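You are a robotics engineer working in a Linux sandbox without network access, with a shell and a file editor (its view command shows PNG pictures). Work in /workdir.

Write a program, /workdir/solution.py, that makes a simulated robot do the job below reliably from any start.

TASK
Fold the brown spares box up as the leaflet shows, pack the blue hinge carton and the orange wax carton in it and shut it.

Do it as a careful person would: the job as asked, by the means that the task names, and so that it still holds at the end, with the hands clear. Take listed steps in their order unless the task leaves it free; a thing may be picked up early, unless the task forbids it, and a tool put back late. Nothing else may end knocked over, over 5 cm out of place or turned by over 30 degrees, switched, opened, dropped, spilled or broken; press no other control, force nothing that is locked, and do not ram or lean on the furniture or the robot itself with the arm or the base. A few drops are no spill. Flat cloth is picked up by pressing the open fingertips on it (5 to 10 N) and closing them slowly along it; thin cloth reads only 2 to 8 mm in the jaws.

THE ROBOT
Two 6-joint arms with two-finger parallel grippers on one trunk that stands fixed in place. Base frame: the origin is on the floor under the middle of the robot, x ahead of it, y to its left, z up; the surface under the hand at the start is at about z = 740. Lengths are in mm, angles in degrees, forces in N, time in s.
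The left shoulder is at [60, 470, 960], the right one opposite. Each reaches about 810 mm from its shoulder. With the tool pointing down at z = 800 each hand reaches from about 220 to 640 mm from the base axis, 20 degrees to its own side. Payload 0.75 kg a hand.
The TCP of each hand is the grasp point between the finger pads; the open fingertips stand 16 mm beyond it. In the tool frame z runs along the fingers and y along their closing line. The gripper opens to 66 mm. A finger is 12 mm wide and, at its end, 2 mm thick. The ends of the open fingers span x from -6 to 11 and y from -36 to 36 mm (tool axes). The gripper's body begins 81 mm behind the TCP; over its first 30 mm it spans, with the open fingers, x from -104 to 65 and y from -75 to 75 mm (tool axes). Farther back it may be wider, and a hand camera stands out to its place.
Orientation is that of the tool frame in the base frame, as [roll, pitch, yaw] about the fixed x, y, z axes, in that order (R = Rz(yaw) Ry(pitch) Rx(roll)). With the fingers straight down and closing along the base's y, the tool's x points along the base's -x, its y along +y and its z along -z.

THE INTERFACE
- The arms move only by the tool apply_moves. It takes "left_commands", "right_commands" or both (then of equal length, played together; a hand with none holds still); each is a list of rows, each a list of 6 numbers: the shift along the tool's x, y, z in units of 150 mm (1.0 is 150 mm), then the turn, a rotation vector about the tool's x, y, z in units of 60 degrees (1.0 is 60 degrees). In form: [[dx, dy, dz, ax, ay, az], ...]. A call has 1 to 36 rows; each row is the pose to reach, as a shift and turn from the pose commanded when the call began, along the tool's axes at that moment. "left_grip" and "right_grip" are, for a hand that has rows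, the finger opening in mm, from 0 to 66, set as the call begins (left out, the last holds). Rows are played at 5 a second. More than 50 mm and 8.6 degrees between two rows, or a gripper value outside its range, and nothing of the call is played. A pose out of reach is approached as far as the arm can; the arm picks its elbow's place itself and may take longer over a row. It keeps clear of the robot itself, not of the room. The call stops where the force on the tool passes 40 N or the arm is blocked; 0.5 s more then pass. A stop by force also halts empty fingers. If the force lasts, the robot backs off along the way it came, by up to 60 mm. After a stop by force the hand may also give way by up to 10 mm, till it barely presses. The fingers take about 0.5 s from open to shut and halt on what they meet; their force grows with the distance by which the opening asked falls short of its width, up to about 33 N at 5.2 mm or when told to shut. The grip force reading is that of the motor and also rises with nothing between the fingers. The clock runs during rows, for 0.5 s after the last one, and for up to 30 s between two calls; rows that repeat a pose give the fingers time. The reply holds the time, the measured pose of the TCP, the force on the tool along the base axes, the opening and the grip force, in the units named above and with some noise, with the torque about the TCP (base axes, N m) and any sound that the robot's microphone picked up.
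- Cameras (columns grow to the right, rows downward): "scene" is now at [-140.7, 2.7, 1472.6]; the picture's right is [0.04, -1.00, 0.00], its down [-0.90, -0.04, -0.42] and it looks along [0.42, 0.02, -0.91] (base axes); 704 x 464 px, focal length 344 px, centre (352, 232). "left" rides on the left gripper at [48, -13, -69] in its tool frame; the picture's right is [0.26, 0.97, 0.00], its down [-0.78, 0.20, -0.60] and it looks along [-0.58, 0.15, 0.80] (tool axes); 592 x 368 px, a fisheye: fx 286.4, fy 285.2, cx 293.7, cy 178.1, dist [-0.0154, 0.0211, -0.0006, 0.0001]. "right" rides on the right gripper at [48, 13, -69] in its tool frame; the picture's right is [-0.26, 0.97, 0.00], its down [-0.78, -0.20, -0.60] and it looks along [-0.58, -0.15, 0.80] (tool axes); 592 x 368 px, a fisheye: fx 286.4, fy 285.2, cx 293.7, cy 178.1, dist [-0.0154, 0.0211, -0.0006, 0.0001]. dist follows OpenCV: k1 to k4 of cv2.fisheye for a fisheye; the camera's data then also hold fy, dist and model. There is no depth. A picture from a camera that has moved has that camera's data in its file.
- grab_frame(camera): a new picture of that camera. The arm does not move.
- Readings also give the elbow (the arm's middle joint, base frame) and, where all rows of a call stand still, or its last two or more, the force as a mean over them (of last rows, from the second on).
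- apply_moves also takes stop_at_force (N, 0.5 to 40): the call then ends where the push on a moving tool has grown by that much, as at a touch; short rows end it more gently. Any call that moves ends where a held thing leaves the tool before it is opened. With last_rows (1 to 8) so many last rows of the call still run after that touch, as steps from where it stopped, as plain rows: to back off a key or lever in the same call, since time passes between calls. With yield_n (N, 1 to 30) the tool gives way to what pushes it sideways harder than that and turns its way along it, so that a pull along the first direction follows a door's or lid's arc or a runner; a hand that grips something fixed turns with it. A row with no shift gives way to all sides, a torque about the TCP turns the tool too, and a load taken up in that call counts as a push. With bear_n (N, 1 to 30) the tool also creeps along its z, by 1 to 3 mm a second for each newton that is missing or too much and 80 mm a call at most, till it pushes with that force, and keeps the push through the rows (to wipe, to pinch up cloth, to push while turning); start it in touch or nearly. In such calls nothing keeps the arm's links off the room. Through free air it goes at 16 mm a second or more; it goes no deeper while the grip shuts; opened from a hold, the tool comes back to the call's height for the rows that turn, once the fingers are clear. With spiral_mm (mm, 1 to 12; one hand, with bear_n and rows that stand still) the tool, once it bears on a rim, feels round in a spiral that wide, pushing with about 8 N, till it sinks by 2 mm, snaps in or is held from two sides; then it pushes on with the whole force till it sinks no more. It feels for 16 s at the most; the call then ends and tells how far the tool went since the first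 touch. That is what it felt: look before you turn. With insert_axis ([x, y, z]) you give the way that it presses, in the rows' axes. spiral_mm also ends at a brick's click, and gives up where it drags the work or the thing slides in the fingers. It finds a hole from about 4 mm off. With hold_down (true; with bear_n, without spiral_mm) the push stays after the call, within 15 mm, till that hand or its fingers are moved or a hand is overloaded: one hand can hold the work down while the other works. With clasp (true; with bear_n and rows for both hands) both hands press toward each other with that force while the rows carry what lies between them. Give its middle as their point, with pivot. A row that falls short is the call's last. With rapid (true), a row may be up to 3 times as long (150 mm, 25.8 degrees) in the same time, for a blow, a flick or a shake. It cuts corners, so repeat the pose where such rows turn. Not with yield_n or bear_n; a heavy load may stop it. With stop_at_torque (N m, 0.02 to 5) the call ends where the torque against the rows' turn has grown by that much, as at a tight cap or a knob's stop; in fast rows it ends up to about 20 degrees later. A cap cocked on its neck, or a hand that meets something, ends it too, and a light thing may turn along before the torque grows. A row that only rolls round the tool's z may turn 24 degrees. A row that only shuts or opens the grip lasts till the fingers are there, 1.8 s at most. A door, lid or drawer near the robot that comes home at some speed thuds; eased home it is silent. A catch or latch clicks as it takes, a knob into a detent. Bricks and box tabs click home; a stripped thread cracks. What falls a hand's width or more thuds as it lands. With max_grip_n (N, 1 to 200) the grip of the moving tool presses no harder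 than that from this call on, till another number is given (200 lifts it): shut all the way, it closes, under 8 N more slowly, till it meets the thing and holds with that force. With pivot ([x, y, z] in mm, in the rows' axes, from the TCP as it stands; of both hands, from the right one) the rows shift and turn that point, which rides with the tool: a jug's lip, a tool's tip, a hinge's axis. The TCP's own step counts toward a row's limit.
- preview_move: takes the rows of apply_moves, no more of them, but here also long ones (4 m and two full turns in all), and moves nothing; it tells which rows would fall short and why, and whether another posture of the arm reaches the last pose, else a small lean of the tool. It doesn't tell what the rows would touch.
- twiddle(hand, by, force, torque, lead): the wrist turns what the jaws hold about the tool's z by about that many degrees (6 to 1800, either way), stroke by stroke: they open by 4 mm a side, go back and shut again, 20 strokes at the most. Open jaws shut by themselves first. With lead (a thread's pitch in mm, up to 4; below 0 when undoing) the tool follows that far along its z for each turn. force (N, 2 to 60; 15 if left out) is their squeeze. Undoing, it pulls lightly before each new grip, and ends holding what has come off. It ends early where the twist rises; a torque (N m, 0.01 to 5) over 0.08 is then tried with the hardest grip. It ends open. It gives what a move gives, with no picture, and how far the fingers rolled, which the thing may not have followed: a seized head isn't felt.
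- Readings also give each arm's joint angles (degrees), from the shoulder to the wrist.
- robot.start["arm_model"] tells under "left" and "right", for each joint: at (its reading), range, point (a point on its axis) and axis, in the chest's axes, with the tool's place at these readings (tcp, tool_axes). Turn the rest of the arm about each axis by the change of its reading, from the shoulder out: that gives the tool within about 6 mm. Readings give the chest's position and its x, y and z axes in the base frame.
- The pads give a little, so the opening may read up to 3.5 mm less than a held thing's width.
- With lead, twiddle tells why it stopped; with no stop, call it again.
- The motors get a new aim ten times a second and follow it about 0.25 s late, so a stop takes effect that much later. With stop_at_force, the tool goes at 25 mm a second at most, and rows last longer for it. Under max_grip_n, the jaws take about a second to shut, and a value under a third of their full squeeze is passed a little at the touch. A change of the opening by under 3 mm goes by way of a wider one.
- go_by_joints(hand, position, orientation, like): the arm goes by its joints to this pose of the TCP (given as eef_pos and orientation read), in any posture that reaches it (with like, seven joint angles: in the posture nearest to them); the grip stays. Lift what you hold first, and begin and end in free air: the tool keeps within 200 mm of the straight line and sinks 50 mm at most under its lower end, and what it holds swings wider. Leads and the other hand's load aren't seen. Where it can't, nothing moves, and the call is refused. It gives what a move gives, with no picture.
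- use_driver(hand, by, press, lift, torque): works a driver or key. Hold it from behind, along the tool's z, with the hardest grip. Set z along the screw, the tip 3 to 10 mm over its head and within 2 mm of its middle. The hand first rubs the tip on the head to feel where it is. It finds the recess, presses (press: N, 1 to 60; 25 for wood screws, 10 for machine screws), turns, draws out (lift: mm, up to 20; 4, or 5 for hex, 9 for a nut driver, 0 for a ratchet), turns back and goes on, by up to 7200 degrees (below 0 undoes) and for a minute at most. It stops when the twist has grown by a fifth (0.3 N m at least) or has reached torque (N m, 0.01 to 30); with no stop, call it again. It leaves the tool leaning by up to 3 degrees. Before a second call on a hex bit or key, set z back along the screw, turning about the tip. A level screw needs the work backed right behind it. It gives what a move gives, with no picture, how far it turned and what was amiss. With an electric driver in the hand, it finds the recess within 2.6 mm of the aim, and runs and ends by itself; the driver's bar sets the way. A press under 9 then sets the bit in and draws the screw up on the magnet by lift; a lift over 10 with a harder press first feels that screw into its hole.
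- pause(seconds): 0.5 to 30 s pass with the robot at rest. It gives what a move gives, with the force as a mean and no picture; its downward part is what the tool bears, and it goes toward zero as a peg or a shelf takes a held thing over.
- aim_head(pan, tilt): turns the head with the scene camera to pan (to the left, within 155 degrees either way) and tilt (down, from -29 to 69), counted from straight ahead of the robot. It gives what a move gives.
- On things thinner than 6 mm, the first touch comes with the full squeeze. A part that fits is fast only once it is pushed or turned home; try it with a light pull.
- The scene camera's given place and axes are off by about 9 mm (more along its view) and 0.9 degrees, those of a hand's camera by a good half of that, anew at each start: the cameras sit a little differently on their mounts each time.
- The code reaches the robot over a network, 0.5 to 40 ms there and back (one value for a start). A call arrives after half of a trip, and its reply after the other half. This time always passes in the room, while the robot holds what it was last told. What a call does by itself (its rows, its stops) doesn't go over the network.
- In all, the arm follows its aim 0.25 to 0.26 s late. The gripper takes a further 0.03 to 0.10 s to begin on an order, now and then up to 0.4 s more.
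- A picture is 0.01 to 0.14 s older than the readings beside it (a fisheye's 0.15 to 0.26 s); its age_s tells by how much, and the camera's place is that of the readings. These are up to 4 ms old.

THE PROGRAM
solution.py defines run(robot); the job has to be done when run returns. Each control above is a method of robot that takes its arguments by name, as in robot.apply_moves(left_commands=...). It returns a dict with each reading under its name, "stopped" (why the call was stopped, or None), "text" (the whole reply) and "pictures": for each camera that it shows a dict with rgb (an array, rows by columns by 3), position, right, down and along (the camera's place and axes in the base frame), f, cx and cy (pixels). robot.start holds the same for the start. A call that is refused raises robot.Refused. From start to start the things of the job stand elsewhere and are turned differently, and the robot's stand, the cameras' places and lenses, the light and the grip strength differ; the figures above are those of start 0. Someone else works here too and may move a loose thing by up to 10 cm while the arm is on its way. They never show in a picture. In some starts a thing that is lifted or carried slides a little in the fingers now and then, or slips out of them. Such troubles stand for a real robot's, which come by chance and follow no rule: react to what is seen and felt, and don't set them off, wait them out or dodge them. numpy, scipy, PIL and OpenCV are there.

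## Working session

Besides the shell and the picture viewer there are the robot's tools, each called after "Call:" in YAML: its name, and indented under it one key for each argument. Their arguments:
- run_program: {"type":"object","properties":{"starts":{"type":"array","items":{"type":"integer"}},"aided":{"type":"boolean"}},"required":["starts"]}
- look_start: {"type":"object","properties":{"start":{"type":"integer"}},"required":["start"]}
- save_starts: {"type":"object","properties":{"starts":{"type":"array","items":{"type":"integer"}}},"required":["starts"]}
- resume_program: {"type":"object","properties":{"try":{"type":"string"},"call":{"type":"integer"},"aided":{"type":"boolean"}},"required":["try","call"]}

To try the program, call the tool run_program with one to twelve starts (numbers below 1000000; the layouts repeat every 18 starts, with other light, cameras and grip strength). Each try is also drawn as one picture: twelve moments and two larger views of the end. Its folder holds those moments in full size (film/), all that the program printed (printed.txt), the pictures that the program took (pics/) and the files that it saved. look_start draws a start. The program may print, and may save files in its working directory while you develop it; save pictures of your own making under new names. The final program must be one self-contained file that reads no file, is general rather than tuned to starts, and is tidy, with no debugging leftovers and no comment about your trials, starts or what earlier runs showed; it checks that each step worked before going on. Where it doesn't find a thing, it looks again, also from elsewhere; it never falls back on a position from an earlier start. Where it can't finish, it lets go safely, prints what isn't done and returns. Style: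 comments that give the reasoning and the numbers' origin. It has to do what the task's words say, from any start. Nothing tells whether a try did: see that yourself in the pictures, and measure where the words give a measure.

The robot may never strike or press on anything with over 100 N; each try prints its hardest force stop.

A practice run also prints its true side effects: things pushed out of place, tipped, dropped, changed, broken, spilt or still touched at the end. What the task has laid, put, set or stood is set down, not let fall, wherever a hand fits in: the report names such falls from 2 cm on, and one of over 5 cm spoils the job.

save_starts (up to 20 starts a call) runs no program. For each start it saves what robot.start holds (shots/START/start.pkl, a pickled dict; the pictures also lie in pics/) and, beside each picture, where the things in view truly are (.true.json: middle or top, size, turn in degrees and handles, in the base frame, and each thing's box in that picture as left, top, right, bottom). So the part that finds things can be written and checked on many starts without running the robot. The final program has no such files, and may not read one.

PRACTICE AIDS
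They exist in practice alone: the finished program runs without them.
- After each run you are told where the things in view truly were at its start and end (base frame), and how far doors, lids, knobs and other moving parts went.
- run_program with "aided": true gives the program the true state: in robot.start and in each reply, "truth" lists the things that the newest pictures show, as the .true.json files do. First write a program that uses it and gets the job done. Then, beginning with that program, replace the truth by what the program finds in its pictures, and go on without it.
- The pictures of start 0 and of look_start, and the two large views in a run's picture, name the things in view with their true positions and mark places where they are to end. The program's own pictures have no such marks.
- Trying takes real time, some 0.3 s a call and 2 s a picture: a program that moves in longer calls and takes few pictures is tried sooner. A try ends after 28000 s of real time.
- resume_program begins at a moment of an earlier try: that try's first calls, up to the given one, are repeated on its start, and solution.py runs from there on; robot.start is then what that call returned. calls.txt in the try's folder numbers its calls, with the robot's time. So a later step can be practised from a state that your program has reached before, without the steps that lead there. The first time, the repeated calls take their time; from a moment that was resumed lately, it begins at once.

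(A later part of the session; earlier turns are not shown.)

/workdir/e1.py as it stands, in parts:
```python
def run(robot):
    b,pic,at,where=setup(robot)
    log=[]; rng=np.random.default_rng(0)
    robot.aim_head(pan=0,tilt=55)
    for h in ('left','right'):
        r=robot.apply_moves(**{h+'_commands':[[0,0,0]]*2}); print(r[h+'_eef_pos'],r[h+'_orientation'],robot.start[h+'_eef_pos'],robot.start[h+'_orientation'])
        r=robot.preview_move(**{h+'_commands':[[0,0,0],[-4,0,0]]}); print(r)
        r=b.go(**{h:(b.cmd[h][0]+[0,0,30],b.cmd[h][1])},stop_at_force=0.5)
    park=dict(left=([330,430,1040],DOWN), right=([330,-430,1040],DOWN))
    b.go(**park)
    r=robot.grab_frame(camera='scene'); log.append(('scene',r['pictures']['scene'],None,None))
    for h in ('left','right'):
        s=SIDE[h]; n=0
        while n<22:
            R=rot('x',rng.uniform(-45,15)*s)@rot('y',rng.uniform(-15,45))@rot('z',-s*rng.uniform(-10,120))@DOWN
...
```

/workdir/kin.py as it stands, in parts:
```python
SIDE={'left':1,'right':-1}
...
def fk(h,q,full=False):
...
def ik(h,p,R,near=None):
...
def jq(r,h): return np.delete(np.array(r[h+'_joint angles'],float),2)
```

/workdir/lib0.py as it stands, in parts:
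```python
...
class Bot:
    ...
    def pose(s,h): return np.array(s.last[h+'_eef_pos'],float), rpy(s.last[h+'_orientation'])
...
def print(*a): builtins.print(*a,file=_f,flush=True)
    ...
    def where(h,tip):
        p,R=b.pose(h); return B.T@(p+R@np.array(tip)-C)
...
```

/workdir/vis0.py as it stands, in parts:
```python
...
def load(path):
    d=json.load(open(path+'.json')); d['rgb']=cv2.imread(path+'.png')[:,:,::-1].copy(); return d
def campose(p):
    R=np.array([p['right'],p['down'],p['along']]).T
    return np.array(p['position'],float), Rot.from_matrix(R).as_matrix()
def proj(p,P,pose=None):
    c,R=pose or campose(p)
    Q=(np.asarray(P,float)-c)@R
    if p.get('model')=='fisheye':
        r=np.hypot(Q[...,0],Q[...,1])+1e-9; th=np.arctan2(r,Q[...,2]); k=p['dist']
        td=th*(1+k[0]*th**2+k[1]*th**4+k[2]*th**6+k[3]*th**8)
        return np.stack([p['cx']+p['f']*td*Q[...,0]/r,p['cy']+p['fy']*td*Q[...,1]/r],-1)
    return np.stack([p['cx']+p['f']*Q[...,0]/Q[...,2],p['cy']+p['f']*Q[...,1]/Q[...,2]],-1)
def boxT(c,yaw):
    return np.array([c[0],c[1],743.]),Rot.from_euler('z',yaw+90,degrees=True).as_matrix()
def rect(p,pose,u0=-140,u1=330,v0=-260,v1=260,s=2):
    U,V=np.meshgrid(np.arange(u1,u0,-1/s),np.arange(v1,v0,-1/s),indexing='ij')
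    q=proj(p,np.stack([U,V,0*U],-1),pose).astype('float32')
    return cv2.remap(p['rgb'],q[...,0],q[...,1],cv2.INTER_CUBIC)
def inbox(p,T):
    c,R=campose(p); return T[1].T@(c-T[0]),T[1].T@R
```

Call:
run_program:
  starts: [3,21]
  aided: true

```text
start 3: the program crashed; ended at 1 s after 2 calls; force stops 0; side effects: none; picture: runs/007_start3/film.png
truly, at the start (base frame, mm): brown spares box middle [304.0, 30.0, 741.0], turned -93.0 degrees; blue hinge carton middle [433.0, 365.0, 749.0], turned 136.0 degrees; brown spares box inside top [308.0, 30.0, 743.0], turned -93.0 degrees; orange wax carton middle [458.0, -264.0, 749.0], turned 51.0 degrees; brown spares box left wall top middle [314.0, 205.0, 741.0], turned to 0.0 degrees (shut 90.0, open 0.0); brown spares box left outer wall middle [312.0, 170.0, 741.0], turned to 0.0 degrees (shut 90.0, open 0.0); brown spares box left back ear middle [408.0, 159.0, 741.0], turned to 0.0 degrees (shut 90.0, open 0.0); brown spares box left inner wall middle [316.0, 239.0, 741.0], turned to 0.0 degrees (shut 90.0, open 0.0); brown spares box right outer wall middle [296.0, -110.0, 741.0], turned to 0.0 degrees (shut 90.0, open 0.0); brown spares box right back ear middle [392.0, -110.0, 741.0], turned to 0.0 degrees (shut 90.0, open 0.0); brown spares box right wall top middle [294.0, -144.0, 741.0], turned to 0.0 degrees (shut 90.0, open 0.0); brown spares box right inner wall middle [292.0, -179.0, 741.0], turned to 0.0 degrees (shut 90.0, open 0.0); brown spares box right front ear middle [199.0, -99.0, 741.0], turned to -0.0 degrees (shut 90.0, open 0.0); brown spares box left front ear middle [215.0, 170.0, 741.0], turned to -0.0 degrees (shut 90.0, open 0.0); brown spares box left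 lid wing middle [507.0, 139.0, 741.0], turned to 0.0 degrees (shut 90.0, open 0.0); brown spares box back wall middle [402.0, 24.0, 741.0], turned to -0.0 degrees (shut 90.0, open 0.0)
truly, at the end (base frame, mm): brown spares box middle [304.0, 30.0, 741.0], turned -93.0 degrees; blue hinge carton middle [433.0, 365.0, 749.0], turned 136.0 degrees; brown spares box inside top [308.0, 30.0, 743.0], turned -93.0 degrees; orange wax carton middle [458.0, -264.0, 749.0], turned 51.0 degrees; brown spares box left wall top middle [314.0, 205.0, 741.0], turned to 0.0 degrees (shut 90.0, open 0.0); brown spares box left outer wall middle [312.0, 170.0, 741.0], turned to 0.0 degrees (shut 90.0, open 0.0); brown spares box left back ear middle [408.0, 159.0, 741.0], turned to 0.0 degrees (shut 90.0, open 0.0); brown spares box left inner wall middle [316.0, 239.0, 741.0], turned to 0.0 degrees (shut 90.0, open 0.0); brown spares box right outer wall middle [296.0, -110.0, 741.0], turned to 0.0 degrees (shut 90.0, open 0.0); brown spares box right back ear middle [392.0, -110.0, 741.0], turned to 0.0 degrees (shut 90.0, open 0.0); brown spares box right wall top middle [294.0, -144.0, 741.0], turned to 0.0 degrees (shut 90.0, open 0.0); brown spares box right inner wall middle [292.0, -179.0, 741.0], turned to 0.0 degrees (shut 90.0, open 0.0); brown spares box right front ear middle [199.0, -99.0, 741.0], turned to -0.0 degrees (shut 90.0, open 0.0); brown spares box left front ear middle [215.0, 170.0, 741.0], turned to -0.0 degrees (shut 90.0, open 0.0); brown spares box left lid wing middle [507.0, 139.0, 741.0], turned to 0.0 degrees (shut 90.0, open 0.0); brown spares box back wall middle [402.0, 24.0, 741.0], turned to -0.0 degrees (shut 90.0, open 0.0)
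truly, parts that move: brown spares box left wall top turns from 90 (shut) to 0 (open) degrees: 0 at the start, 0 to 0 on the way, 0 at the end; brown spares box left outer wall turns from 90 (shut) to 0 (open) degrees: 0 at the start, 0 to 0 on the way, 0 at the end; brown spares box left back ear turns from 90 (shut) to 0 (open) degrees: 0 at the start, 0 to 0 on the way, 0 at the end; brown spares box left inner wall turns from 90 (shut) to 0 (open) degrees: 0 at the start, 0 to 0 on the way, 0 at the end; brown spares box right outer wall turns from 90 (shut) to 0 (open) degrees: 0 at the start, 0 to 0 on the way, 0 at the end; brown spares box right back ear turns from 90 (shut) to 0 (open) degrees: 0 at the start, 0 to 0 on the way, 0 at the end; brown spares box right wall top turns from 90 (shut) to 0 (open) degrees: 0 at the start, 0 to 0 on the way, 0 at the end; brown spares box right inner wall turns from 90 (shut) to 0 (open) degrees: 0 at the start, 0 to 0 on the way, 0 at the end
Traceback (most recent call last):
  File "solution.py", line 109, in run
    r=robot.apply_moves(**{h+'_commands':[[0,0,0]]*2}); print(r[h+'_eef_pos'],r[h+'_orientation'],robot.start[h+'_eef_pos'],robot.start[h+'_orientation'])
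Refused: a row must be a list of 6 entries

start 21: the program crashed; ended at 1 s after 2 calls; force stops 0; side effects: none; picture: runs/007_start21/film.png
truly, at the start (base frame, mm): brown spares box middle [304.0, 30.0, 741.0], turned -93.0 degrees; blue hinge carton middle [433.0, 365.0, 749.0], turned 136.0 degrees; brown spares box inside top [308.0, 30.0, 743.0], turned -93.0 degrees; orange wax carton middle [458.0, -265.0, 749.0], turned 51.0 degrees; brown spares box left wall top middle [314.0, 204.0, 741.0], turned to 0.0 degrees (shut 90.0, open 0.0); brown spares box left inner wall middle [316.0, 239.0, 741.0], turned to 0.0 degrees (shut 90.0, open 0.0); brown spares box left outer wall middle [312.0, 170.0, 741.0], turned to 0.0 degrees (shut 90.0, open 0.0); brown spares box right outer wall middle [296.0, -110.0, 741.0], turned to 0.0 degrees (shut 90.0, open 0.0); brown spares box left back ear middle [408.0, 159.0, 741.0], turned to 0.0 degrees (shut 90.0, open 0.0); brown spares box right wall top middle [293.0, -145.0, 741.0], turned to 0.0 degrees (shut 90.0, open 0.0); brown spares box right front ear middle [199.0, -99.0, 741.0], turned to -0.0 degrees (shut 90.0, open 0.0); brown spares box right inner wall middle [291.0, -179.0, 741.0], turned to 0.0 degrees (shut 90.0, open 0.0); brown spares box right back ear middle [392.0, -110.0, 741.0], turned to 0.0 degrees (shut 90.0, open 0.0); brown spares box left front ear middle [215.0, 170.0, 741.0], turned to -0.0 degrees (shut 90.0, open 0.0); brown spares box front wall middle [206.0, 36.0, 741.0], turned to 0.0 degrees (shut 90.0, open 0.0); brown spares box left lid wing middle [507.0, 139.0, 741.0], turned to 0.0 degrees (shut 90.0, open 0.0)
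truly, at the end (base frame, mm): brown spares box middle [304.0, 30.0, 741.0], turned -93.0 degrees; blue hinge carton middle [433.0, 365.0, 749.0], turned 136.0 degrees; brown spares box inside top [308.0, 30.0, 743.0], turned -93.0 degrees; orange wax carton middle [458.0, -265.0, 749.0], turned 51.0 degrees; brown spares box left wall top middle [314.0, 204.0, 741.0], turned to 0.0 degrees (shut 90.0, open 0.0); brown spares box left inner wall middle [316.0, 239.0, 741.0], turned to 0.0 degrees (shut 90.0, open 0.0); brown spares box left outer wall middle [312.0, 170.0, 741.0], turned to 0.0 degrees (shut 90.0, open 0.0); brown spares box right outer wall middle [296.0, -110.0, 741.0], turned to 0.0 degrees (shut 90.0, open 0.0); brown spares box left back ear middle [408.0, 159.0, 741.0], turned to 0.0 degrees (shut 90.0, open 0.0); brown spares box right wall top middle [293.0, -145.0, 741.0], turned to 0.0 degrees (shut 90.0, open 0.0); brown spares box right front ear middle [199.0, -99.0, 741.0], turned to -0.0 degrees (shut 90.0, open 0.0); brown spares box right inner wall middle [291.0, -179.0, 741.0], turned to 0.0 degrees (shut 90.0, open 0.0); brown spares box right back ear middle [392.0, -110.0, 741.0], turned to 0.0 degrees (shut 90.0, open 0.0); brown spares box left front ear middle [215.0, 170.0, 741.0], turned to -0.0 degrees (shut 90.0, open 0.0); brown spares box front wall middle [206.0, 36.0, 741.0], turned to 0.0 degrees (shut 90.0, open 0.0); brown spares box left lid wing middle [507.0, 139.0, 741.0], turned to 0.0 degrees (shut 90.0, open 0.0)
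truly, parts that move: brown spares box left wall top turns from 90 (shut) to 0 (open) degrees: 0 at the start, 0 to 0 on the way, 0 at the end; brown spares box left inner wall turns from 90 (shut) to 0 (open) degrees: 0 at the start, 0 to 0 on the way, 0 at the end; brown spares box left outer wall turns from 90 (shut) to 0 (open) degrees: 0 at the start, 0 to 0 on the way, 0 at the end; brown spares box right outer wall turns from 90 (shut) to 0 (open) degrees: 0 at the start, 0 to 0 on the way, 0 at the end; brown spares box left back ear turns from 90 (shut) to 0 (open) degrees: 0 at the start, 0 to 0 on the way, 0 at the end; brown spares box right wall top turns from 90 (shut) to 0 (open) degrees: 0 at the start, 0 to 0 on the way, 0 at the end; brown spares box right front ear turns from 90 (shut) to 0 (open) degrees: -0 at the start, -0 to -0 on the way, -0 at the end; brown spares box right inner wall turns from 90 (shut) to 0 (open) degrees: 0 at the start, 0 to 0 on the way, 0 at the end
Traceback (most recent call last):
  File "solution.py", line 109, in run
    r=robot.apply_moves(**{h+'_commands':[[0,0,0]]*2}); print(r[h+'_eef_pos'],r[h+'_orientation'],robot.start[h+'_eef_pos'],robot.start[h+'_orientation'])
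Refused: a row must be a list of 6 entries
```

```bash
cd /workdir; ls runs; head -8 runs/007*/log.txt | cut -c1-700
```

```text
002_start1
003_start0
004_start3
005_start3
006_start3
007_start21
007_start3
==> runs/007_start21/log.txt <==

==> runs/007_start3/log.txt <==
```

```bash
cd /workdir; cat > mock.py <<'E'
"""Kinematic stand-in for the robot: catches typos, row limits and reach before a real try."""
import sys,os,pickle,json,runpy,numpy as np
from scipy.spatial.transform import Rotation as Rot
exec(open('/workdir/kin.py').read())
class Mock:
    class Refused(Exception): pass
    def __init__(s,n):
        s.start=pickle.load(open(f'/workdir/shots/{n}/start.pkl','rb'))
        s.start['truth']=json.load(open(f'/workdir/shots/{n}/pics/000_scene.true.json'))['things']
        s.st=dict(s.start); s.n=0; s.pics=0
        s.c={h:(np.array(s.st[h+'_eef_pos']),Rot.from_euler('xyz',s.st[h+'_orientation'],degrees=True).as_matrix()) for h in SIDE}
        s.q={h:jq(s.st,h) for h in SIDE}
    def apply_moves(s,**k):
        s.n+=1; s.st=dict(s.st)
        for h in SIDE:
            rows=k.get(h+'_commands')
            if rows is None: continue
            json.dumps(k); assert 1<=len(rows)<=36
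            p0,R0=s.c[h]; warn=None
            for r in rows:
                assert len(r)==6
                p=p0+R0@np.array(r[:3])*150; R=R0@Rot.from_rotvec(np.radians(60)*np.array(r[3:])).as_matrix()
                assert np.linalg.norm(p-s.c[h][0])<=50 and np.degrees(Rot.from_matrix(R@s.c[h][1].T).magnitude())<=8.6,(h,s.n)
                s.c[h]=p,R; q=ik(h,p,R,s.q[h])
                if q is None or q[2]<12: warn=f'reach {p.round()}'
                else:
                    if q[1]>70 or q[2]>178 or q[4]>126 or q[4]<-105 or abs(q[3])>175 or abs(q[5])>175: warn=f'limit {q.round()}'
                    if np.abs(q-s.q[h]).max()>25: warn=f'jump {s.q[h].round()} {q.round()}'
                    s.q[h]=q
            if warn: print('MOCK call',s.n,h,warn)
            s.st[h+'_eef_pos']=list(p); s.st[h+'_orientation']=list(Rot.from_matrix(R).as_euler('xyz',degrees=True))
            s.st[h+'_joint angles']=[round(float(x),1) for x in np.insert(s.q[h],2,0)]
            if h+'_grip' in k: s.st[h+'_grip_width']=k[h+'_grip']
        s.st['t']+=0.5+0.2*len(k.get('left_commands') or k['right_commands'])
        return s.st
    def grab_frame(s,camera): s.n+=1; s.pics+=1; return {'pictures':{camera:s.start['pictures'][camera]},'truth':s.start['truth']}
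    def aim_head(s,pan,tilt): s.n+=1; return s.st
    def pause(s,seconds): s.n+=1; return s.st
    def preview_move(s,**k): return {'text':''}
if __name__=='__main__':
    m=Mock(int(sys.argv[1]) if len(sys.argv)>1 else 3); os.makedirs('/tmp/mock',exist_ok=True); os.chdir('/tmp/mock')
    runpy.run_path('/workdir/solution.py')['run'](m); print('mock ok',m.n,'calls',m.pics,'pics',round(m.st['t']),'s')
E
cat > wrap.py <<'E'
_run=run
def run(robot):
    import traceback,builtins
    try: _run(robot)
    except Exception: builtins.print(traceback.format_exc()[-700:])
    robot.aim_head(pan=150,tilt=-20); robot.grab_frame(camera='scene')
E
sed -i 's/\[\[0,0,0\]\]\*2/[[0]*6]*2/; s/\[\[0,0,0\],\[-4,0,0\]\]/[[0]*6,[-4,0,0,0,0,0]]/; /pan=100/d' e1.py
cat lib0.py kin.py e1.py wrap.py > solution.py; python3 mock.py
```

```text
mock ok 191 calls 46 pics 184 s
```

Call:
run_program:
  starts: [3,21]
  aided: true

```text
start 3: the program ran to its end; ended at 194 s after 193 calls; force stops 0; side effects: none; picture: runs/008_start3/film.png
truly, at the start (base frame, mm): brown spares box middle [304.0, 30.0, 741.0], turned -93.0 degrees; blue hinge carton middle [433.0, 365.0, 749.0], turned 136.0 degrees; brown spares box inside top [308.0, 30.0, 743.0], turned -93.0 degrees; orange wax carton middle [458.0, -264.0, 749.0], turned 51.0 degrees; brown spares box left wall top middle [314.0, 205.0, 741.0], turned to 0.0 degrees (shut 90.0, open 0.0); brown spares box left outer wall middle [312.0, 170.0, 741.0], turned to 0.0 degrees (shut 90.0, open 0.0); brown spares box left back ear middle [408.0, 159.0, 741.0], turned to 0.0 degrees (shut 90.0, open 0.0); brown spares box left inner wall middle [316.0, 239.0, 741.0], turned to 0.0 degrees (shut 90.0, open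 0.0); brown spares box right outer wall middle [296.0, -110.0, 741.0], turned to 0.0 degrees (shut 90.0, open 0.0); brown spares box right back ear middle [392.0, -110.0, 741.0], turned to 0.0 degrees (shut 90.0, open 0.0); brown spares box right wall top middle [294.0, -144.0, 741.0], turned to 0.0 degrees (shut 90.0, open 0.0); brown spares box right inner wall middle [292.0, -179.0, 741.0], turned to 0.0 degrees (shut 90.0, open 0.0); brown spares box right front ear middle [199.0, -99.0, 741.0], turned to -0.0 degrees (shut 90.0, open 0.0); brown spares box left front ear middle [215.0, 170.0, 741.0], turned to -0.0 degrees (shut 90.0, open 0.0); brown spares box left lid wing middle [507.0, 139.0, 741.0], turned to 0.0 degrees (shut 90.0, open 0.0); brown spares box back wall middle [402.0, 24.0, 741.0], turned to -0.0 degrees (shut 90.0, open 0.0)
truly, at the end (base frame, mm): brown spares box middle [304.0, 30.0, 741.0], turned -93.0 degrees; brown spares box inside top [308.0, 30.0, 743.0], turned -93.0 degrees; orange wax carton middle [458.0, -264.0, 749.0], turned 51.0 degrees; brown spares box left inner wall middle [316.0, 239.0, 741.0], turned to 0.0 degrees (shut 90.0, open 0.0); brown spares box left wall top middle [314.0, 205.0, 741.0], turned to 0.0 degrees (shut 90.0, open 0.0); brown spares box right inner wall middle [292.0, -179.0, 741.0], turned to 0.0 degrees (shut 90.0, open 0.0); brown spares box left outer wall middle [312.0, 170.0, 741.0], turned to 0.0 degrees (shut 90.0, open 0.0); brown spares box left back ear middle [408.0, 159.0, 741.0], turned to 0.0 degrees (shut 90.0, open 0.0); brown spares box left front ear middle [215.0, 170.0, 741.0], turned to -0.0 degrees (shut 90.0, open 0.0); brown spares box right wall top middle [294.0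, -144.0, 741.0], turned to 0.0 degrees (shut 90.0, open 0.0); brown spares box right outer wall middle [296.0, -110.0, 741.0], turned to 0.0 degrees (shut 90.0, open 0.0); brown spares box right back ear middle [392.0, -110.0, 741.0], turned to 0.0 degrees (shut 90.0, open 0.0); brown spares box left lid wing middle [507.0, 139.0, 741.0], turned to 0.0 degrees (shut 90.0, open 0.0)
truly, parts that move: brown spares box left wall top turns from 90 (shut) to 0 (open) degrees: 0 at the start, 0 to 0 on the way, 0 at the end; brown spares box left outer wall turns from 90 (shut) to 0 (open) degrees: 0 at the start, 0 to 0 on the way, 0 at the end; brown spares box left back ear turns from 90 (shut) to 0 (open) degrees: 0 at the start, 0 to 0 on the way, 0 at the end; brown spares box left inner wall turns from 90 (shut) to 0 (open) degrees: 0 at the start, 0 to 0 on the way, 0 at the end; brown spares box right outer wall turns from 90 (shut) to 0 (open) degrees: 0 at the start, 0 to 0 on the way, 0 at the end; brown spares box right back ear turns from 90 (shut) to 0 (open) degrees: 0 at the start, 0 to 0 on the way, 0 at the end; brown spares box right wall top turns from 90 (shut) to 0 (open) degrees: 0 at the start, 0 to 0 on the way, 0 at the end; brown spares box right inner wall turns from 90 (shut) to 0 (open) degrees: 0 at the start, 0 to 0 on the way, 0 at the end

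start 21: the program ran to its end; ended at 193 s after 193 calls; force stops 0; side effects: none; picture: runs/008_start21/film.png
truly, at the start (base frame, mm): brown spares box middle [304.0, 30.0, 741.0], turned -93.0 degrees; blue hinge carton middle [433.0, 365.0, 749.0], turned 136.0 degrees; brown spares box inside top [308.0, 30.0, 743.0], turned -93.0 degrees; orange wax carton middle [458.0, -265.0, 749.0], turned 51.0 degrees; brown spares box left wall top middle [314.0, 204.0, 741.0], turned to 0.0 degrees (shut 90.0, open 0.0); brown spares box left inner wall middle [316.0, 239.0, 741.0], turned to 0.0 degrees (shut 90.0, open 0.0); brown spares box left outer wall middle [312.0, 170.0, 741.0], turned to 0.0 degrees (shut 90.0, open 0.0); brown spares box right outer wall middle [296.0, -110.0, 741.0], turned to 0.0 degrees (shut 90.0, open 0.0); brown spares box left back ear middle [408.0, 159.0, 741.0], turned to 0.0 degrees (shut 90.0, open 0.0); brown spares box right wall top middle [293.0, -145.0, 741.0], turned to 0.0 degrees (shut 90.0, open 0.0); brown spares box right front ear middle [199.0, -99.0, 741.0], turned to -0.0 degrees (shut 90.0, open 0.0); brown spares box right inner wall middle [291.0, -179.0, 741.0], turned to 0.0 degrees (shut 90.0, open 0.0); brown spares box right back ear middle [392.0, -110.0, 741.0], turned to 0.0 degrees (shut 90.0, open 0.0); brown spares box left front ear middle [215.0, 170.0, 741.0], turned to -0.0 degrees (shut 90.0, open 0.0); brown spares box front wall middle [206.0, 36.0, 741.0], turned to 0.0 degrees (shut 90.0, open 0.0); brown spares box left lid wing middle [507.0, 139.0, 741.0], turned to 0.0 degrees (shut 90.0, open 0.0)
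truly, at the end (base frame, mm): brown spares box middle [304.0, 30.0, 741.0], turned -93.0 degrees; brown spares box inside top [308.0, 30.0, 743.0], turned -93.0 degrees; orange wax carton middle [458.0, -265.0, 749.0], turned 51.0 degrees; brown spares box left inner wall middle [316.0, 239.0, 741.0], turned to 0.0 degrees (shut 90.0, open 0.0); brown spares box left wall top middle [314.0, 204.0, 741.0], turned to 0.0 degrees (shut 90.0, open 0.0); brown spares box right inner wall middle [291.0, -179.0, 741.0], turned to 0.0 degrees (shut 90.0, open 0.0); brown spares box left outer wall middle [312.0, 170.0, 741.0], turned to 0.0 degrees (shut 90.0, open 0.0); brown spares box left back ear middle [408.0, 159.0, 741.0], turned to 0.0 degrees (shut 90.0, open 0.0); brown spares box left front ear middle [215.0, 170.0, 741.0], turned to -0.0 degrees (shut 90.0, open 0.0); brown spares box right wall top middle [293.0, -145.0, 741.0], turned to 0.0 degrees (shut 90.0, open 0.0); brown spares box right outer wall middle [296.0, -110.0, 741.0], turned to 0.0 degrees (shut 90.0, open 0.0); brown spares box right back ear middle [392.0, -110.0, 741.0], turned to 0.0 degrees (shut 90.0, open 0.0); brown spares box left lid wing middle [507.0, 139.0, 741.0], turned to 0.0 degrees (shut 90.0, open 0.0)
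truly, parts that move: brown spares box left wall top turns from 90 (shut) to 0 (open) degrees: 0 at the start, 0 to 0 on the way, 0 at the end; brown spares box left inner wall turns from 90 (shut) to 0 (open) degrees: 0 at the start, 0 to 0 on the way, 0 at the end; brown spares box left outer wall turns from 90 (shut) to 0 (open) degrees: 0 at the start, 0 to 0 on the way, 0 at the end; brown spares box right outer wall turns from 90 (shut) to 0 (open) degrees: 0 at the start, 0 to 0 on the way, 0 at the end; brown spares box left back ear turns from 90 (shut) to 0 (open) degrees: 0 at the start, 0 to 0 on the way, 0 at the end; brown spares box right wall top turns from 90 (shut) to 0 (open) degrees: 0 at the start, 0 to 0 on the way, 0 at the end; brown spares box right front ear turns from 90 (shut) to 0 (open) degrees: -0 at the start, -0 to -0 on the way, -0 at the end; brown spares box right inner wall turns from 90 (shut) to 0 (open) degrees: 0 at the start, 0 to 0 on the way, 0 at the end
```

```bash
cd /workdir; head -8 runs/008*3/log.txt | cut -c1-500
```

```text
[365.8, 200.1, 1024.2] [179.5, -0.8, 179.9] [365.9, 200.3, 1024.1] [179.5, -0.7, 179.9]
{'stopped': None, 'text': 'left hand would fall short: row 2 (row 2: the arm is stretched; short by 439.0 mm and 0.0 degrees; no clear posture reaches the last pose from here)', 'left hand would fall short': 'row 2 (row 2: the arm is stretched; short by 439.0 mm and 0.0 degrees; no clear posture reaches the last pose from here)', 'truth': [{'name': 'brown spares box', 'centre': [304.0, 30.0, 741.0], 'size': [216.0, 133.0, 3.0], 'yaw': -93.0, 'tilt': 0, 'foot_top_z': [740.0, 743.0]}, {'name': 'bl
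STOP stopped in row 1 (left hand): the force on the tool changed by as much as was asked; the commanded pose now lies on the row's line, as far along as the tool got
t3.0 left p [ 365.4  200.4 1024.4] err [0. 0. 0.] rerr [0. 0. 0.] F [0.1, -0.5, 1.6] w 66.0 q [41.3, 10.2, 0.0, 83.7, 0.2, 87.1, 41.2]
[333.9, -110.7, 1029.2] [-179.5, -0.6, -179.8] [333.7, -111.0, 1029.7] [-179.4, -0.7, -179.8]
{'stopped': None, 'text': 'right hand would fall short: row 2 (row 2: the arm is stretched; short by 471.0 mm and 0.0 degrees; no clear posture reaches the last pose from here)', 'right hand would fall short': 'row 2 (row 2: the arm is stretched; short by 471.0 mm and 0.0 degrees; no clear posture reaches the last pose from here)', 'truth': [{'name': 'brown spares box', 'centre': [304.0, 30.0, 741.0], 'size': [216.0, 133.0, 3.0], 'yaw': -93.0, 'tilt': 0, 'foot_top_z': [740.0, 743.0]}, {'name': '
STOP stopped in row 1 (right hand): the force on the tool changed by as much as was asked; the commanded pose now lies on the row's line, as far along as the tool got
t4.9 right p [ 334.1 -110.2 1030.3] err [0. 0. 0.] rerr [0. 0. 0.] F [4.0, 4.7, 3.6] w 66.0 q [52.6, 19.1, 0.0, 69.7, 0.2, 91.8, 52.3]
```

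```bash
cd /workdir; cat > t.py <<'E'
from vis0 import *
exec(open('kin.py').read())
np.set_printoptions(precision=2)
for run in ['008_start3','008_start21']:
  L=pickle.load(open(f'runs/{run}/log.pkl','rb'))
  for H in SIDE:
    prev=None; D=[];S=[];Q=[];W=[]
    for h,p,r,c in L[1:]:
        if h!=H: continue
        q=ik(h,np.array(r[h+'_eef_pos']),Rot.from_euler('xyz',r[h+'_orientation'],degrees=True).as_matrix(),jq(r,h)); qc=ik(h,*c,q)
        if prev is not None:
            rv=Rot.from_matrix(c[1].T@prev[1]).as_rotvec()
            qb=ik(h,c[0]+0.05*(prev[0]-c[0]),c[1]@Rot.from_rotvec(rv*0.05).as_matrix(),q)
            dq=(qc-qb)*20
            if p is not None: D.append(qc-q); S.append(dq); Q.append(q)
            elif run=='008_start3' and H=='left' and len(D)<11: print('  small',dq,'moved',q-qp,'lag',qc-q,r[h+'_ft_force'])
            P,R,ax,pts=fk(h,q,True); F=np.array(r[h+'_ft_force']); T=np.array(r[h+'_torque'])
            W.append(np.r_[qc-q,np.cross(ax,(P-pts)/1000)@F+ax@T])
        prev=c; qp=q
    D=np.array(D);S=np.array(S);W=np.array(W)
    print(run,H)
    for j in range(6):
        a=D[S[:,j]>3,j]; b=D[S[:,j]<-3,j]; k=np.polyfit(W[:,j],W[:,6+j],1)
        print(f' j{j} +:{a.mean():.2f}±{a.std():.2f} -:{b.mean():.2f}±{b.std():.2f}  Nm/deg',k,np.std(np.polyval(k,W[:,j])-W[:,6+j]).round(2))
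E
python3 t.py
```

```text
  small [ 0.23  1.25 -1.96  0.03  0.37  0.64] moved [-0.01  1.42 -2.23 -0.02  0.61  0.67] lag [ 0.01  0.36 -0.11  0.35  0.15  0.03] [-12.1, 8.9, 3.2]
  small [ 0.52 -0.46 -0.59  0.12  0.44  1.07] moved [ 0.47 -0.03 -0.69  0.11  0.34  1.18] lag [ 0.06 -0.09  0.01  0.36  0.24 -0.08] [-9.3, 6.9, 1.3]
  small [ 0.02 -0.34  0.91  0.06 -0.42 -0.39] moved [ 0.01 -0.01  0.04 -0.01  0.11 -0.03] lag [ 0.07 -0.42  0.88  0.43 -0.29 -0.45] [7.7, -5.1, -0.2]
  small [-0.87  0.1  -0.75 -0.41  1.   -0.1 ] moved [-0.6   0.05 -0.11 -0.03  0.63 -0.07] lag [-0.21 -0.39  0.27  0.04  0.07 -0.48] [-7.9, 6.6, 0.5]
  small [ 0.57 -1.61  2.64  0.33 -1.08 -0.36] moved [ 0.33 -0.35  1.95 -0.03 -0.74 -0.41] lag [ 0.02 -1.69  1.01  0.39 -0.29 -0.46] [14.4, -9.7, -6.3]
  small [-0.05  0.15 -1.87 -0.15  1.27  1.18] moved [ 0.05 -0.24 -0.44  0.02  0.6   0.81] lag [-0.08 -1.33 -0.38  0.21  0.37 -0.1 ] [1.1, -1.1, -7.3]
  small [-0.22 -0.06 -0.17 -0.07  0.31 -0.07] moved [-0.14 -0.11  0.24  0.06 -0.08 -0.07] lag [-0.17 -0.37  0.64  0.02  0.07 -0.09] [-4.8, 3.6, 0.0]
  small [-0.19  0.26 -0.23 -0.1   0.07 -0.19] moved [-0.27 -0.01  0.06  0.01  0.05 -0.15] lag [-0.08 -0.1   0.36 -0.09  0.09 -0.13] [-5.3, 2.9, 0.8]
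  small [ 0.48 -1.45  3.48 -0.06 -1.99 -0.62] moved [ 0.1  -0.1   3.2  -0.12 -1.58 -0.61] lag [ 0.29 -1.54  0.8  -0.06 -0.39 -0.19] [20.5, -14.5, -5.3]
  small [-0.16  1.24 -2.49  0.12  1.17  0.51] moved [ 0.04  0.02 -2.04  0.05  0.87  0.29] lag [ 0.09 -0.36  0.42 -0.   -0.13  0.02] [-14.2, 9.4, -1.0]
  small [ 0.37 -0.46  0.91  0.12 -0.57  0.09] moved [ 0.24  0.01  0.06  0.01 -0.18  0.15] lag [ 0.21 -0.84  1.29  0.1  -0.51 -0.04] [9.8, -6.9, 1.1]
  small [ 0.26 -1.48  2.98 -0.08 -1.42 -0.55] moved [ 0.34 -0.32  2.94 -0.09 -1.53 -0.38] lag [ 0.12 -2.06  1.44  0.09 -0.46 -0.25] [20.8, -13.0, -5.1]
008_start3 left
 j0 +:0.08±0.16 -:-0.14±0.12  Nm/deg [-1.1   0.18] 1.11
 j1 +:0.14±0.42 -:-1.03±0.29  Nm/deg [-0.16  0.42] 0.99
 j2 +:0.59±0.16 -:-0.05±0.52  Nm/deg [-3.73  1.52] 2.41
 j3 +:0.19±0.18 -:-0.03±0.12  Nm/deg [-0.15 -0.08] 0.36
 j4 +:0.12±0.29 -:-0.27±0.20  Nm/deg [2.9  0.23] 2.11
 j5 +:0.10±0.12 -:-0.19±0.23  Nm/deg [-0.03 -0.01] 0.05
008_start3 right
 j0 +:0.05±0.11 -:-0.01±0.16  Nm/deg [-0.97 -0.14] 0.93
 j1 +:0.33±0.16 -:-1.22±0.22  Nm/deg [-0.07  0.95] 1.2
 j2 +:0.21±0.46 -:-0.25±0.28  Nm/deg [-4.2   0.27] 2.33
 j3 +:0.23±0.18 -:-0.02±0.23  Nm/deg [ 0.07 -0.01] 0.25
 j4 +:0.15±0.17 -:-0.07±0.25  Nm/deg [ 4.77 -0.32] 2.26
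 j5 +:0.15±0.28 -:-0.08±0.19  Nm/deg [ 0.08 -0.01] 0.05
008_start21 left
 j0 +:0.07±0.15 -:-0.11±0.16  Nm/deg [-1.91  0.17] 1.01
 j1 +:0.23±0.35 -:-1.11±0.40  Nm/deg [-0.09  0.45] 0.92
 j2 +:0.66±0.20 -:-0.12±0.40  Nm/deg [-4.54  1.63] 2.12
 j3 +:0.23±0.20 -:0.07±0.11  Nm/deg [ 0.03 -0.13] 0.35
 j4 +:0.06±0.26 -:-0.36±0.14  Nm/deg [3.9  0.55] 2.03
 j5 +:-0.06±0.25 -:-0.19±0.16  Nm/deg [-0.02 -0.01] 0.05
008_start21 right
 j0 +:0.04±0.15 -:-0.04±0.11  Nm/deg [-0.31 -0.07] 0.88
 j1 +:0.14±0.28 -:-1.39±0.36  Nm/deg [-0.2   1.01] 1.15
 j2 +:0.59±0.35 -:0.10±0.37  Nm/deg [-0.14  0.95] 3.03
 j3 +:-0.02±0.22 -:-0.36±0.18  Nm/deg [ 0.1  -0.02] 0.28
 j4 +:0.04±0.21 -:-0.21±0.11  Nm/deg [-1.32  0.24] 2.59
 j5 +:0.14±0.13 -:-0.05±0.30  Nm/deg [-0.03 -0.01] 0.06
```

```bash
cd /workdir; cat > t.py <<'E'
from vis0 import *
ims=[]
for i in [0,2,4,6,9,11,12,14,16]:
    s=pickle.load(open(f'shots/{i}/start.pkl','rb')); p=s['pictures']['scene']
    t=json.load(open(f'shots/{i}/pics/000_scene.true.json'))['things'][0]
    r=rect(p,inbox(p,boxT(t['centre'],t['yaw'])),-160,350,-290,290,0.6).astype(float)
    L=np.log(r+5); L=cv2.GaussianBlur(L,(0,0),0.8)
    ch=L[...,1]-0.6*L[...,0]-0.4*L[...,2]
    m=np.median(ch[60:240,130:220])
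    g=L.mean(-1); d=g-cv2.GaussianBlur(g,(0,0),4)
    ims.append(np.hstack([np.clip(80+(ch-m)*1500,0,255),np.clip(128+d*1200,0,255)]))
cv2.imwrite('v/a.png',cv2.resize(np.vstack([np.hstack(ims[k:k+3]) for k in (0,3,6)]),None,fx=.7,fy=.7,interpolation=cv2.INTER_AREA))
E
python3 t.py
```

```text
[ WARN:0@0.338] global loadsave.cpp:1063 imwrite_ Unsupported depth image for selected encoder is fallbacked to CV_8U.
```

View /workdir/v/a.png

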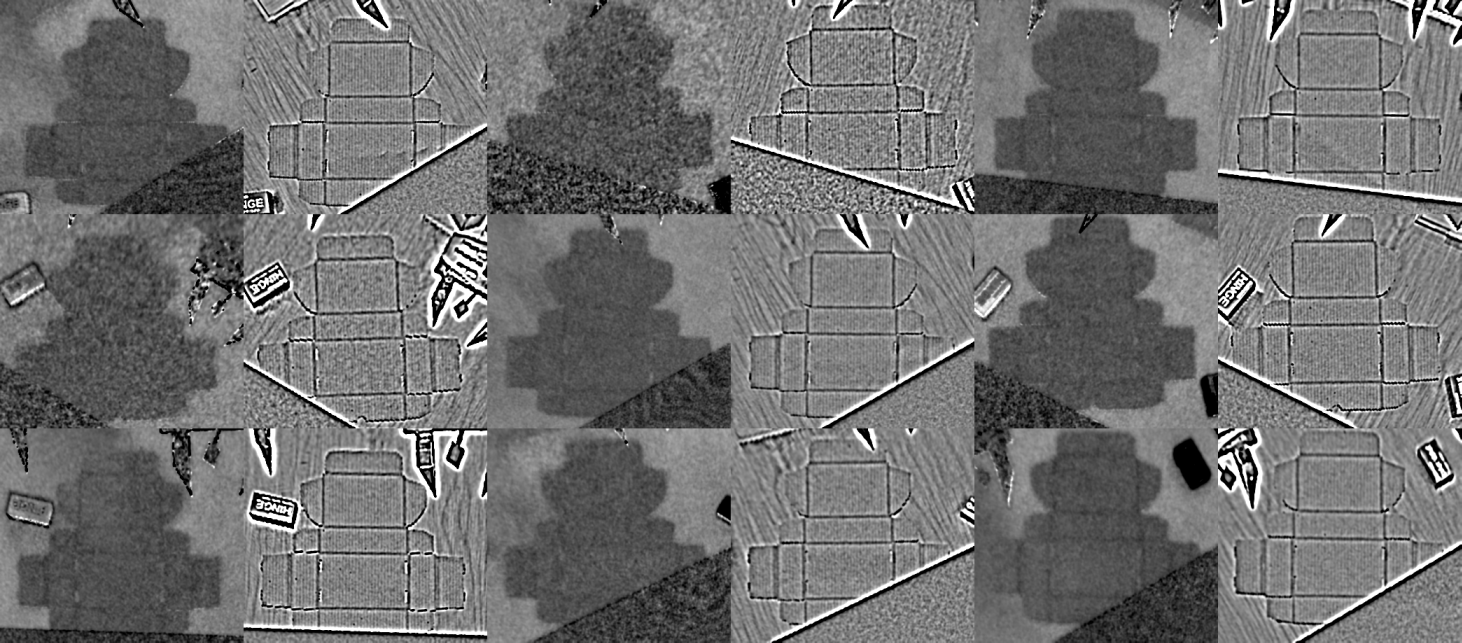

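```bash
cd /workdir; cat > flat.py <<'E'
from vis0 import *
HALF=[(315,0),(315,70),(308,87),(292,94),(259,94),(251,98),(232,152),(192,152),(168,143),(146,126),(130,103),(127,140),(112,165),(70,165),(66.5,171.3),(61,172),(61,238),(-61,238),(-61,172),(-66.5,171.3),(-70,165),(-112,165),(-127,140),(-129,105),(-129,0)]
OUT=np.array(HALF+[(u,-v) for u,v in HALF[::-1]],float)
CRE=[((-66.5,-100),(-66.5,100)),((66.5,-100),(66.5,100)),((129.7,-95),(129.7,95)),((259,-90),(259,90))]
EDG=[((315,-65),(315,65)),((-129,100),(-129,20)),((-129,-20),(-129,-100))]
SLOT=[]
for s in (1,-1):
    CRE+=[((135,97.6*s),(248,97.6*s)),((72,105*s),(124,105*s)),((-72,105*s),(-124,105*s)),((-58,174.7*s),(58,174.7*s)),((-15,108.3*s),(15,108.3*s))]
    for e in [((20,238),(-20,238)),((61,182),(61,234)),((-61,234),(-61,182)),((110,165),(75,165)),((-75,165),(-110,165)),((230,152),(194,152))]:
        EDG.append(tuple((u,v*s) for u,v in e)[::s])
    SLOT+=[((25,101.5*s),(46,101.5*s)),((-25,101.5*s),(-46,101.5*s))]
def pieces(lines,kind,L=30):
    o=[]
    for a,b in lines:
        a=np.r_[a,0.];b=np.r_[b,0.]; n=max(1,round(np.linalg.norm(b-a)/L))
        o+=[(a+(b-a)*k/n,a+(b-a)*(k+1)/n,kind) for k in range(n)]
    return o
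SEG=pieces(CRE,0)+pieces(EDG,1)+pieces(SLOT,2)
def feats(p):
    r=p['rgb'].astype('float32'); L=np.log(r+5); Ls=cv2.GaussianBlur(L,(0,0),1.5)
    g=L.mean(-1); ch=L[...,1]-0.6*L[...,0]-0.4*L[...,2]; rb=Ls[...,0]-Ls[...,2]; gs=Ls.mean(-1)
    bright=gs>np.percentile(gs,60); ref=np.median(rb[bright]); gm=np.median(gs[bright])
    bad=((rb<ref-0.35)|(rb>ref+0.5)|(gs<gm-0.65)).astype('uint8')
    bad=cv2.dilate(cv2.morphologyEx(bad,cv2.MORPH_OPEN,np.ones((9,9))),np.ones((13,13)))
    return np.dstack([g,ch,1-bad]).astype('float32')
def samp(F,q): 
    sh=q.shape[:-1]; q=q.reshape(sh[0],-1,2).astype('float32')
    return cv2.remap(F,q[...,0],q[...,1],cv2.INTER_LINEAR).reshape(*sh,-1)
from scipy.ndimage import gaussian_filter1d as gf
def moved(pose,x,about=None):
    R=Rot.from_rotvec(np.radians(x[3:6])).as_matrix(); a=pose[0] if about is None else about
    return a+R@(pose[0]-a)+x[:3],R@pose[1]
def fit(p,pose,F=None,ranges=(20,12,6,4,3)):
    F=feats(p) if F is None else F
    A=np.array([s[0] for s in SEG]);B=np.array([s[1] for s in SEG]);K=np.array([s[2] for s in SEG])
    T=(B-A)/np.linalg.norm(B-A,axis=1)[:,None]; N=np.cross(T,[0,0,1.]); M=(A+B)/2
    for rg in ranges:
        o=np.arange(-rg-7,rg+7.1,0.5); t=np.linspace(0,1,24)
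        P=A[:,None,None]+(B-A)[:,None,None]*t[None,None,:,None]+N[:,None,None]*o[None,:,None,None]
        S=samp(F,proj(p,P,pose)); ok=S[...,2].min(2)>0.99
        g=S[...,0].mean(2); ch=S[...,1].mean(2)
        resp=np.where(K[:,None]==1,gf(ch,3,axis=1,order=1)*7.5/0.04,(gf(g,3,axis=1)-gf(g,10,axis=1))/-0.04)
        ok=cv2.erode(ok.astype('uint8'),np.ones((1,25)))>0
        resp=np.where(ok&(np.abs(o)<=rg),resp,-1); i=resp.argmax(1); n=np.arange(len(i)); sc=resp[n,i]
        good=(sc>0.35)&(resp[n,i-1]>-1)&(resp[n,np.minimum(i+1,len(o)-1)]>-1)
        if good.sum()<8: return pose,0,9
        q=proj(p,(M+N*o[i][:,None])[good],pose)
        def res(x):
            ps=moved(pose,x); a=proj(p,(M-T)[good],ps); b=proj(p,(M+T)[good],ps); d=(b-a)/np.linalg.norm(b-a,axis=1)[:,None]
            return np.r_[d[:,0]*(q-a)[:,1]-d[:,1]*(q-a)[:,0],x/[20,20,20,5,5,5]]
        r=least_squares(res,np.zeros(6),loss='cauchy',f_scale=rg/4); pose=moved(pose,r.x); e=np.abs(r.fun[:-6])
    return pose,(e<1.5).sum(),np.median(e)
def coarse(p,pose,F,S=3.):
    us=np.arange(-200,380,S); vs=np.arange(-310,310,S); U,V=np.meshgrid(us,vs,indexing='ij'); G=np.stack([U,V,0*U],-1)
    px=lambda a:np.round((np.array(a)[:,::-1]-[vs[0],us[0]])/S*16).astype('int32')
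    m=cv2.fillPoly(np.zeros(U.shape,'float32'),[px(OUT)],1,shift=4); c=cv2.polylines(np.zeros(U.shape,'float32'),[px(l) for l in CRE+SLOT],False,1,shift=4)
    bl=lambda a,s:cv2.GaussianBlur(a,(0,0),s)
    T=np.dstack([-(bl(c,1)-bl(c,3))*4,bl(m,1)-bl(m,5)])[18:-18,18:-18]; best=(-1,)
    for yaw in np.arange(-9,9.1,1.5):
        ps=moved(pose,np.r_[0,0,0,0,0,yaw]); I=samp(F,proj(p,G,ps)); w=(I[...,2]>0.99).astype('float32')
        hp=lambda a,s:w*(a-bl(a*w,s)/(bl(w,s)+1e-3))
        I=np.dstack([np.clip(hp(I[...,0],3),-.06,.06),np.clip(hp(I[...,1],5),-.03,.03)*2])
        C=cv2.matchTemplate(I,T,cv2.TM_CCORR); k=np.unravel_index(C.argmax(),C.shape)
        if C[k]>best[0]: best=(C[k],(ps[0]-np.r_[(np.array(k)-18)*S,0],ps[1]))
    return best[1]
def locate(p,pose):
    F=feats(p); return fit(p,coarse(p,pose,F),F,(12,8,5,3,3))
E
cat > t.py <<'E'
from flat import *
exec(open('kin.py').read())
acc=0;W=0;out={}
for run in ['008_start3','008_start21']:
  L=pickle.load(open(f'runs/{run}/log.pkl','rb')); T=boxT([304,30],-93.3)
  for h,p,r,c in L:
    if p is None: continue
    p0=inbox(p,T); ps,n,e=locate(p,p0)
    o=f'{h} {n} {e:.2f} {ps[0]-p0[0]} {np.degrees(Rot.from_matrix(ps[1]@p0[1].T).as_rotvec())}'
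    if r:
        tcp=T[1].T@(r[h+'_eef_pos']-T[0]); o+=f" tcp {ps[0]+ps[1]@p0[1].T@(tcp-p0[0])-tcp} {jq(r,h).round()}"
        if n>20: out.setdefault((run,h),[]).append((r,campose(p),(T[0]+T[1]@ps[0],T[1]@ps[1])))
    if run=='008_start3' and h!='right': print(o)
    if r and n>20:
        F=feats(p); q=dict(p,rgb=F); I=rect(q,ps,-140,330,-260,260,2); w=(I[...,2]>0.99)*1.
        hp=I[...,0]-cv2.GaussianBlur(I[...,0]*w,(0,0),25)/(cv2.GaussianBlur(w,(0,0),25)+1e-3)
        acc=acc+np.dstack([hp,I[...,1]-np.median(I[...,1][200:900,330:700][w[200:900,330:700]>0])])*w[...,None]; W=W+w
pickle.dump(out,open('calib.pkl','wb'))
acc=acc+acc[:,::-1]; W=W+W[:,::-1]
A=acc/(W[...,None]+1e-6)
cv2.imwrite('v/a.png',np.clip(np.hstack([128+A[:,:520,0]*600,80+A[:,520:,1]*2000]),0,255).astype('uint8'))
E
python3 t.py
```

```text
scene 48 0.20 [ 11.4 -33.3  -9.4] [ 0.9 -0.1  0.8]
left 24 0.38 [3.5 3.3 5. ] [-3.3  0.6  4.9] tcp [4.1 2.  5.6] [ 40.  14. 118.  39.  46.  17.]
left 11 0.19 [ 56.1 -12.6  29.8] [5.8 0.4 3.6] tcp [59.  -7.4 24.5] [ 40.  24.  96.  13.  61. -87.]
left 24 0.38 [-0.2 -0.8  5.8] [-2.7  0.6  4.3] tcp [-1.4 -1.4  5.2] [50. 35. 84.  9. 64. 37.]
left 28 0.22 [ 1.6 -1.9 17.3] [-1.1  2.1  4.8] tcp [ 2.6 -1.2 17.3] [ 40.  34.  93.  35.  60. -15.]
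left 22 0.44 [ 7.7 -2.7 15.5] [-0.4  1.3  3.9] tcp [ 7.8 -3.4 15.8] [37. 48. 72. 44. 82. 13.]
left 30 0.46 [-8.5  7.8  2.1] [-2.9  1.8  4.1] tcp [-8.6  3.7  3.7] [ 56.  30.  92. -13.  67. -54.]
left 29 0.27 [-1.3  5.2  5.1] [-3.5  1.3  4.3] tcp [1.9 3.7 8.2] [ 38.  32.  90.  38.  61. -35.]
left 22 0.55 [-3.6  2.7  5.9] [-4.2  0.1  4. ] tcp [-4.6 -1.7  5.1] [51. 42. 78.  7. 82. 27.]
left 27 0.21 [-4.9  1.3 11.8] [-1.8  0.6  4.2] tcp [-1.8 -1.2 13.5] [ 38.  39.  75.  28.  88. -35.]
left 28 0.24 [-0.6  4.6 14.4] [-1.9  0.4  3.2] tcp [ 0.6  1.4 15.5] [ 36.  56.  47.  30. 109.  -4.]
left 12 0.05 [ -1.9 -32.   13.2] [-2.7  2.1  3.9] tcp [ -4.5 -32.6  11.7] [50. 29. 92.  2. 64. 24.]
left 33 0.16 [ 1.8  3.2 10.2] [-2.   0.8  4.3] tcp [ 4.5  0.  12. ] [ 27.  41.  81.  36.  94. -23.]
left 10 0.33 [74.6 79.4 -1.5] [-5.5  2.6  1.5] tcp [71.1 71.1 -0.4] [43. 46. 63. 24. 98. 18.]
left 20 0.33 [0.3 3.9 7.9] [-4.   0.4  3.3] tcp [-2.5 -0.4  5.1] [47. 49. 57.  5. 97. 58.]
left 26 0.15 [-5.7  2.6  4.2] [-3.   2.1  3.1] tcp [-7.6  1.7  3.1] [ 66.  45.  69. -16.  76.  15.]
left 14 0.10 [ -2.  -24.5   7.9] [-3.7  2.1  3.5] tcp [ -2.7 -27.9   9.2] [52. 43. 67. 11. 78. -8.]
left 18 0.24 [  4.5 -44.6  17.1] [3.7 2.2 2.8] tcp [  5.7 -41.2  12.8] [ 27.  44.  71.  41.  87. -47.]
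left 12 0.35 [-20.8 -37.5   2.1] [-5.1 -1.9  3.7] tcp [-15.5 -44.1   6.1] [ 46.  29.  83.   8.  81. -51.]
left 44 0.09 [1.4 4.6 9.5] [-1.9  0.9  4.7] tcp [ 6.4  3.4 11.7] [ 17.  33. 101.  44.  81. -58.]
left 8 0.21 [ 71.8 -10.1 -12.2] [-1.   1.5  3.8] tcp [ 74.8 -11.4 -10.9] [ 41.  12. 117.  24.  51. -80.]
left 34 0.17 [-5.   0.4  6.5] [-2.4  1.1  4.7] tcp [-1.2 -0.1  8.5] [ 39.  10. 123.  29.  48. -50.]
left 22 0.23 [-0.4  2.5  8.5] [-2.4  1.3  3.8] tcp [ 0.2 -1.7 10.3] [ 42.  46.  68.  22.  98. -25.]
```

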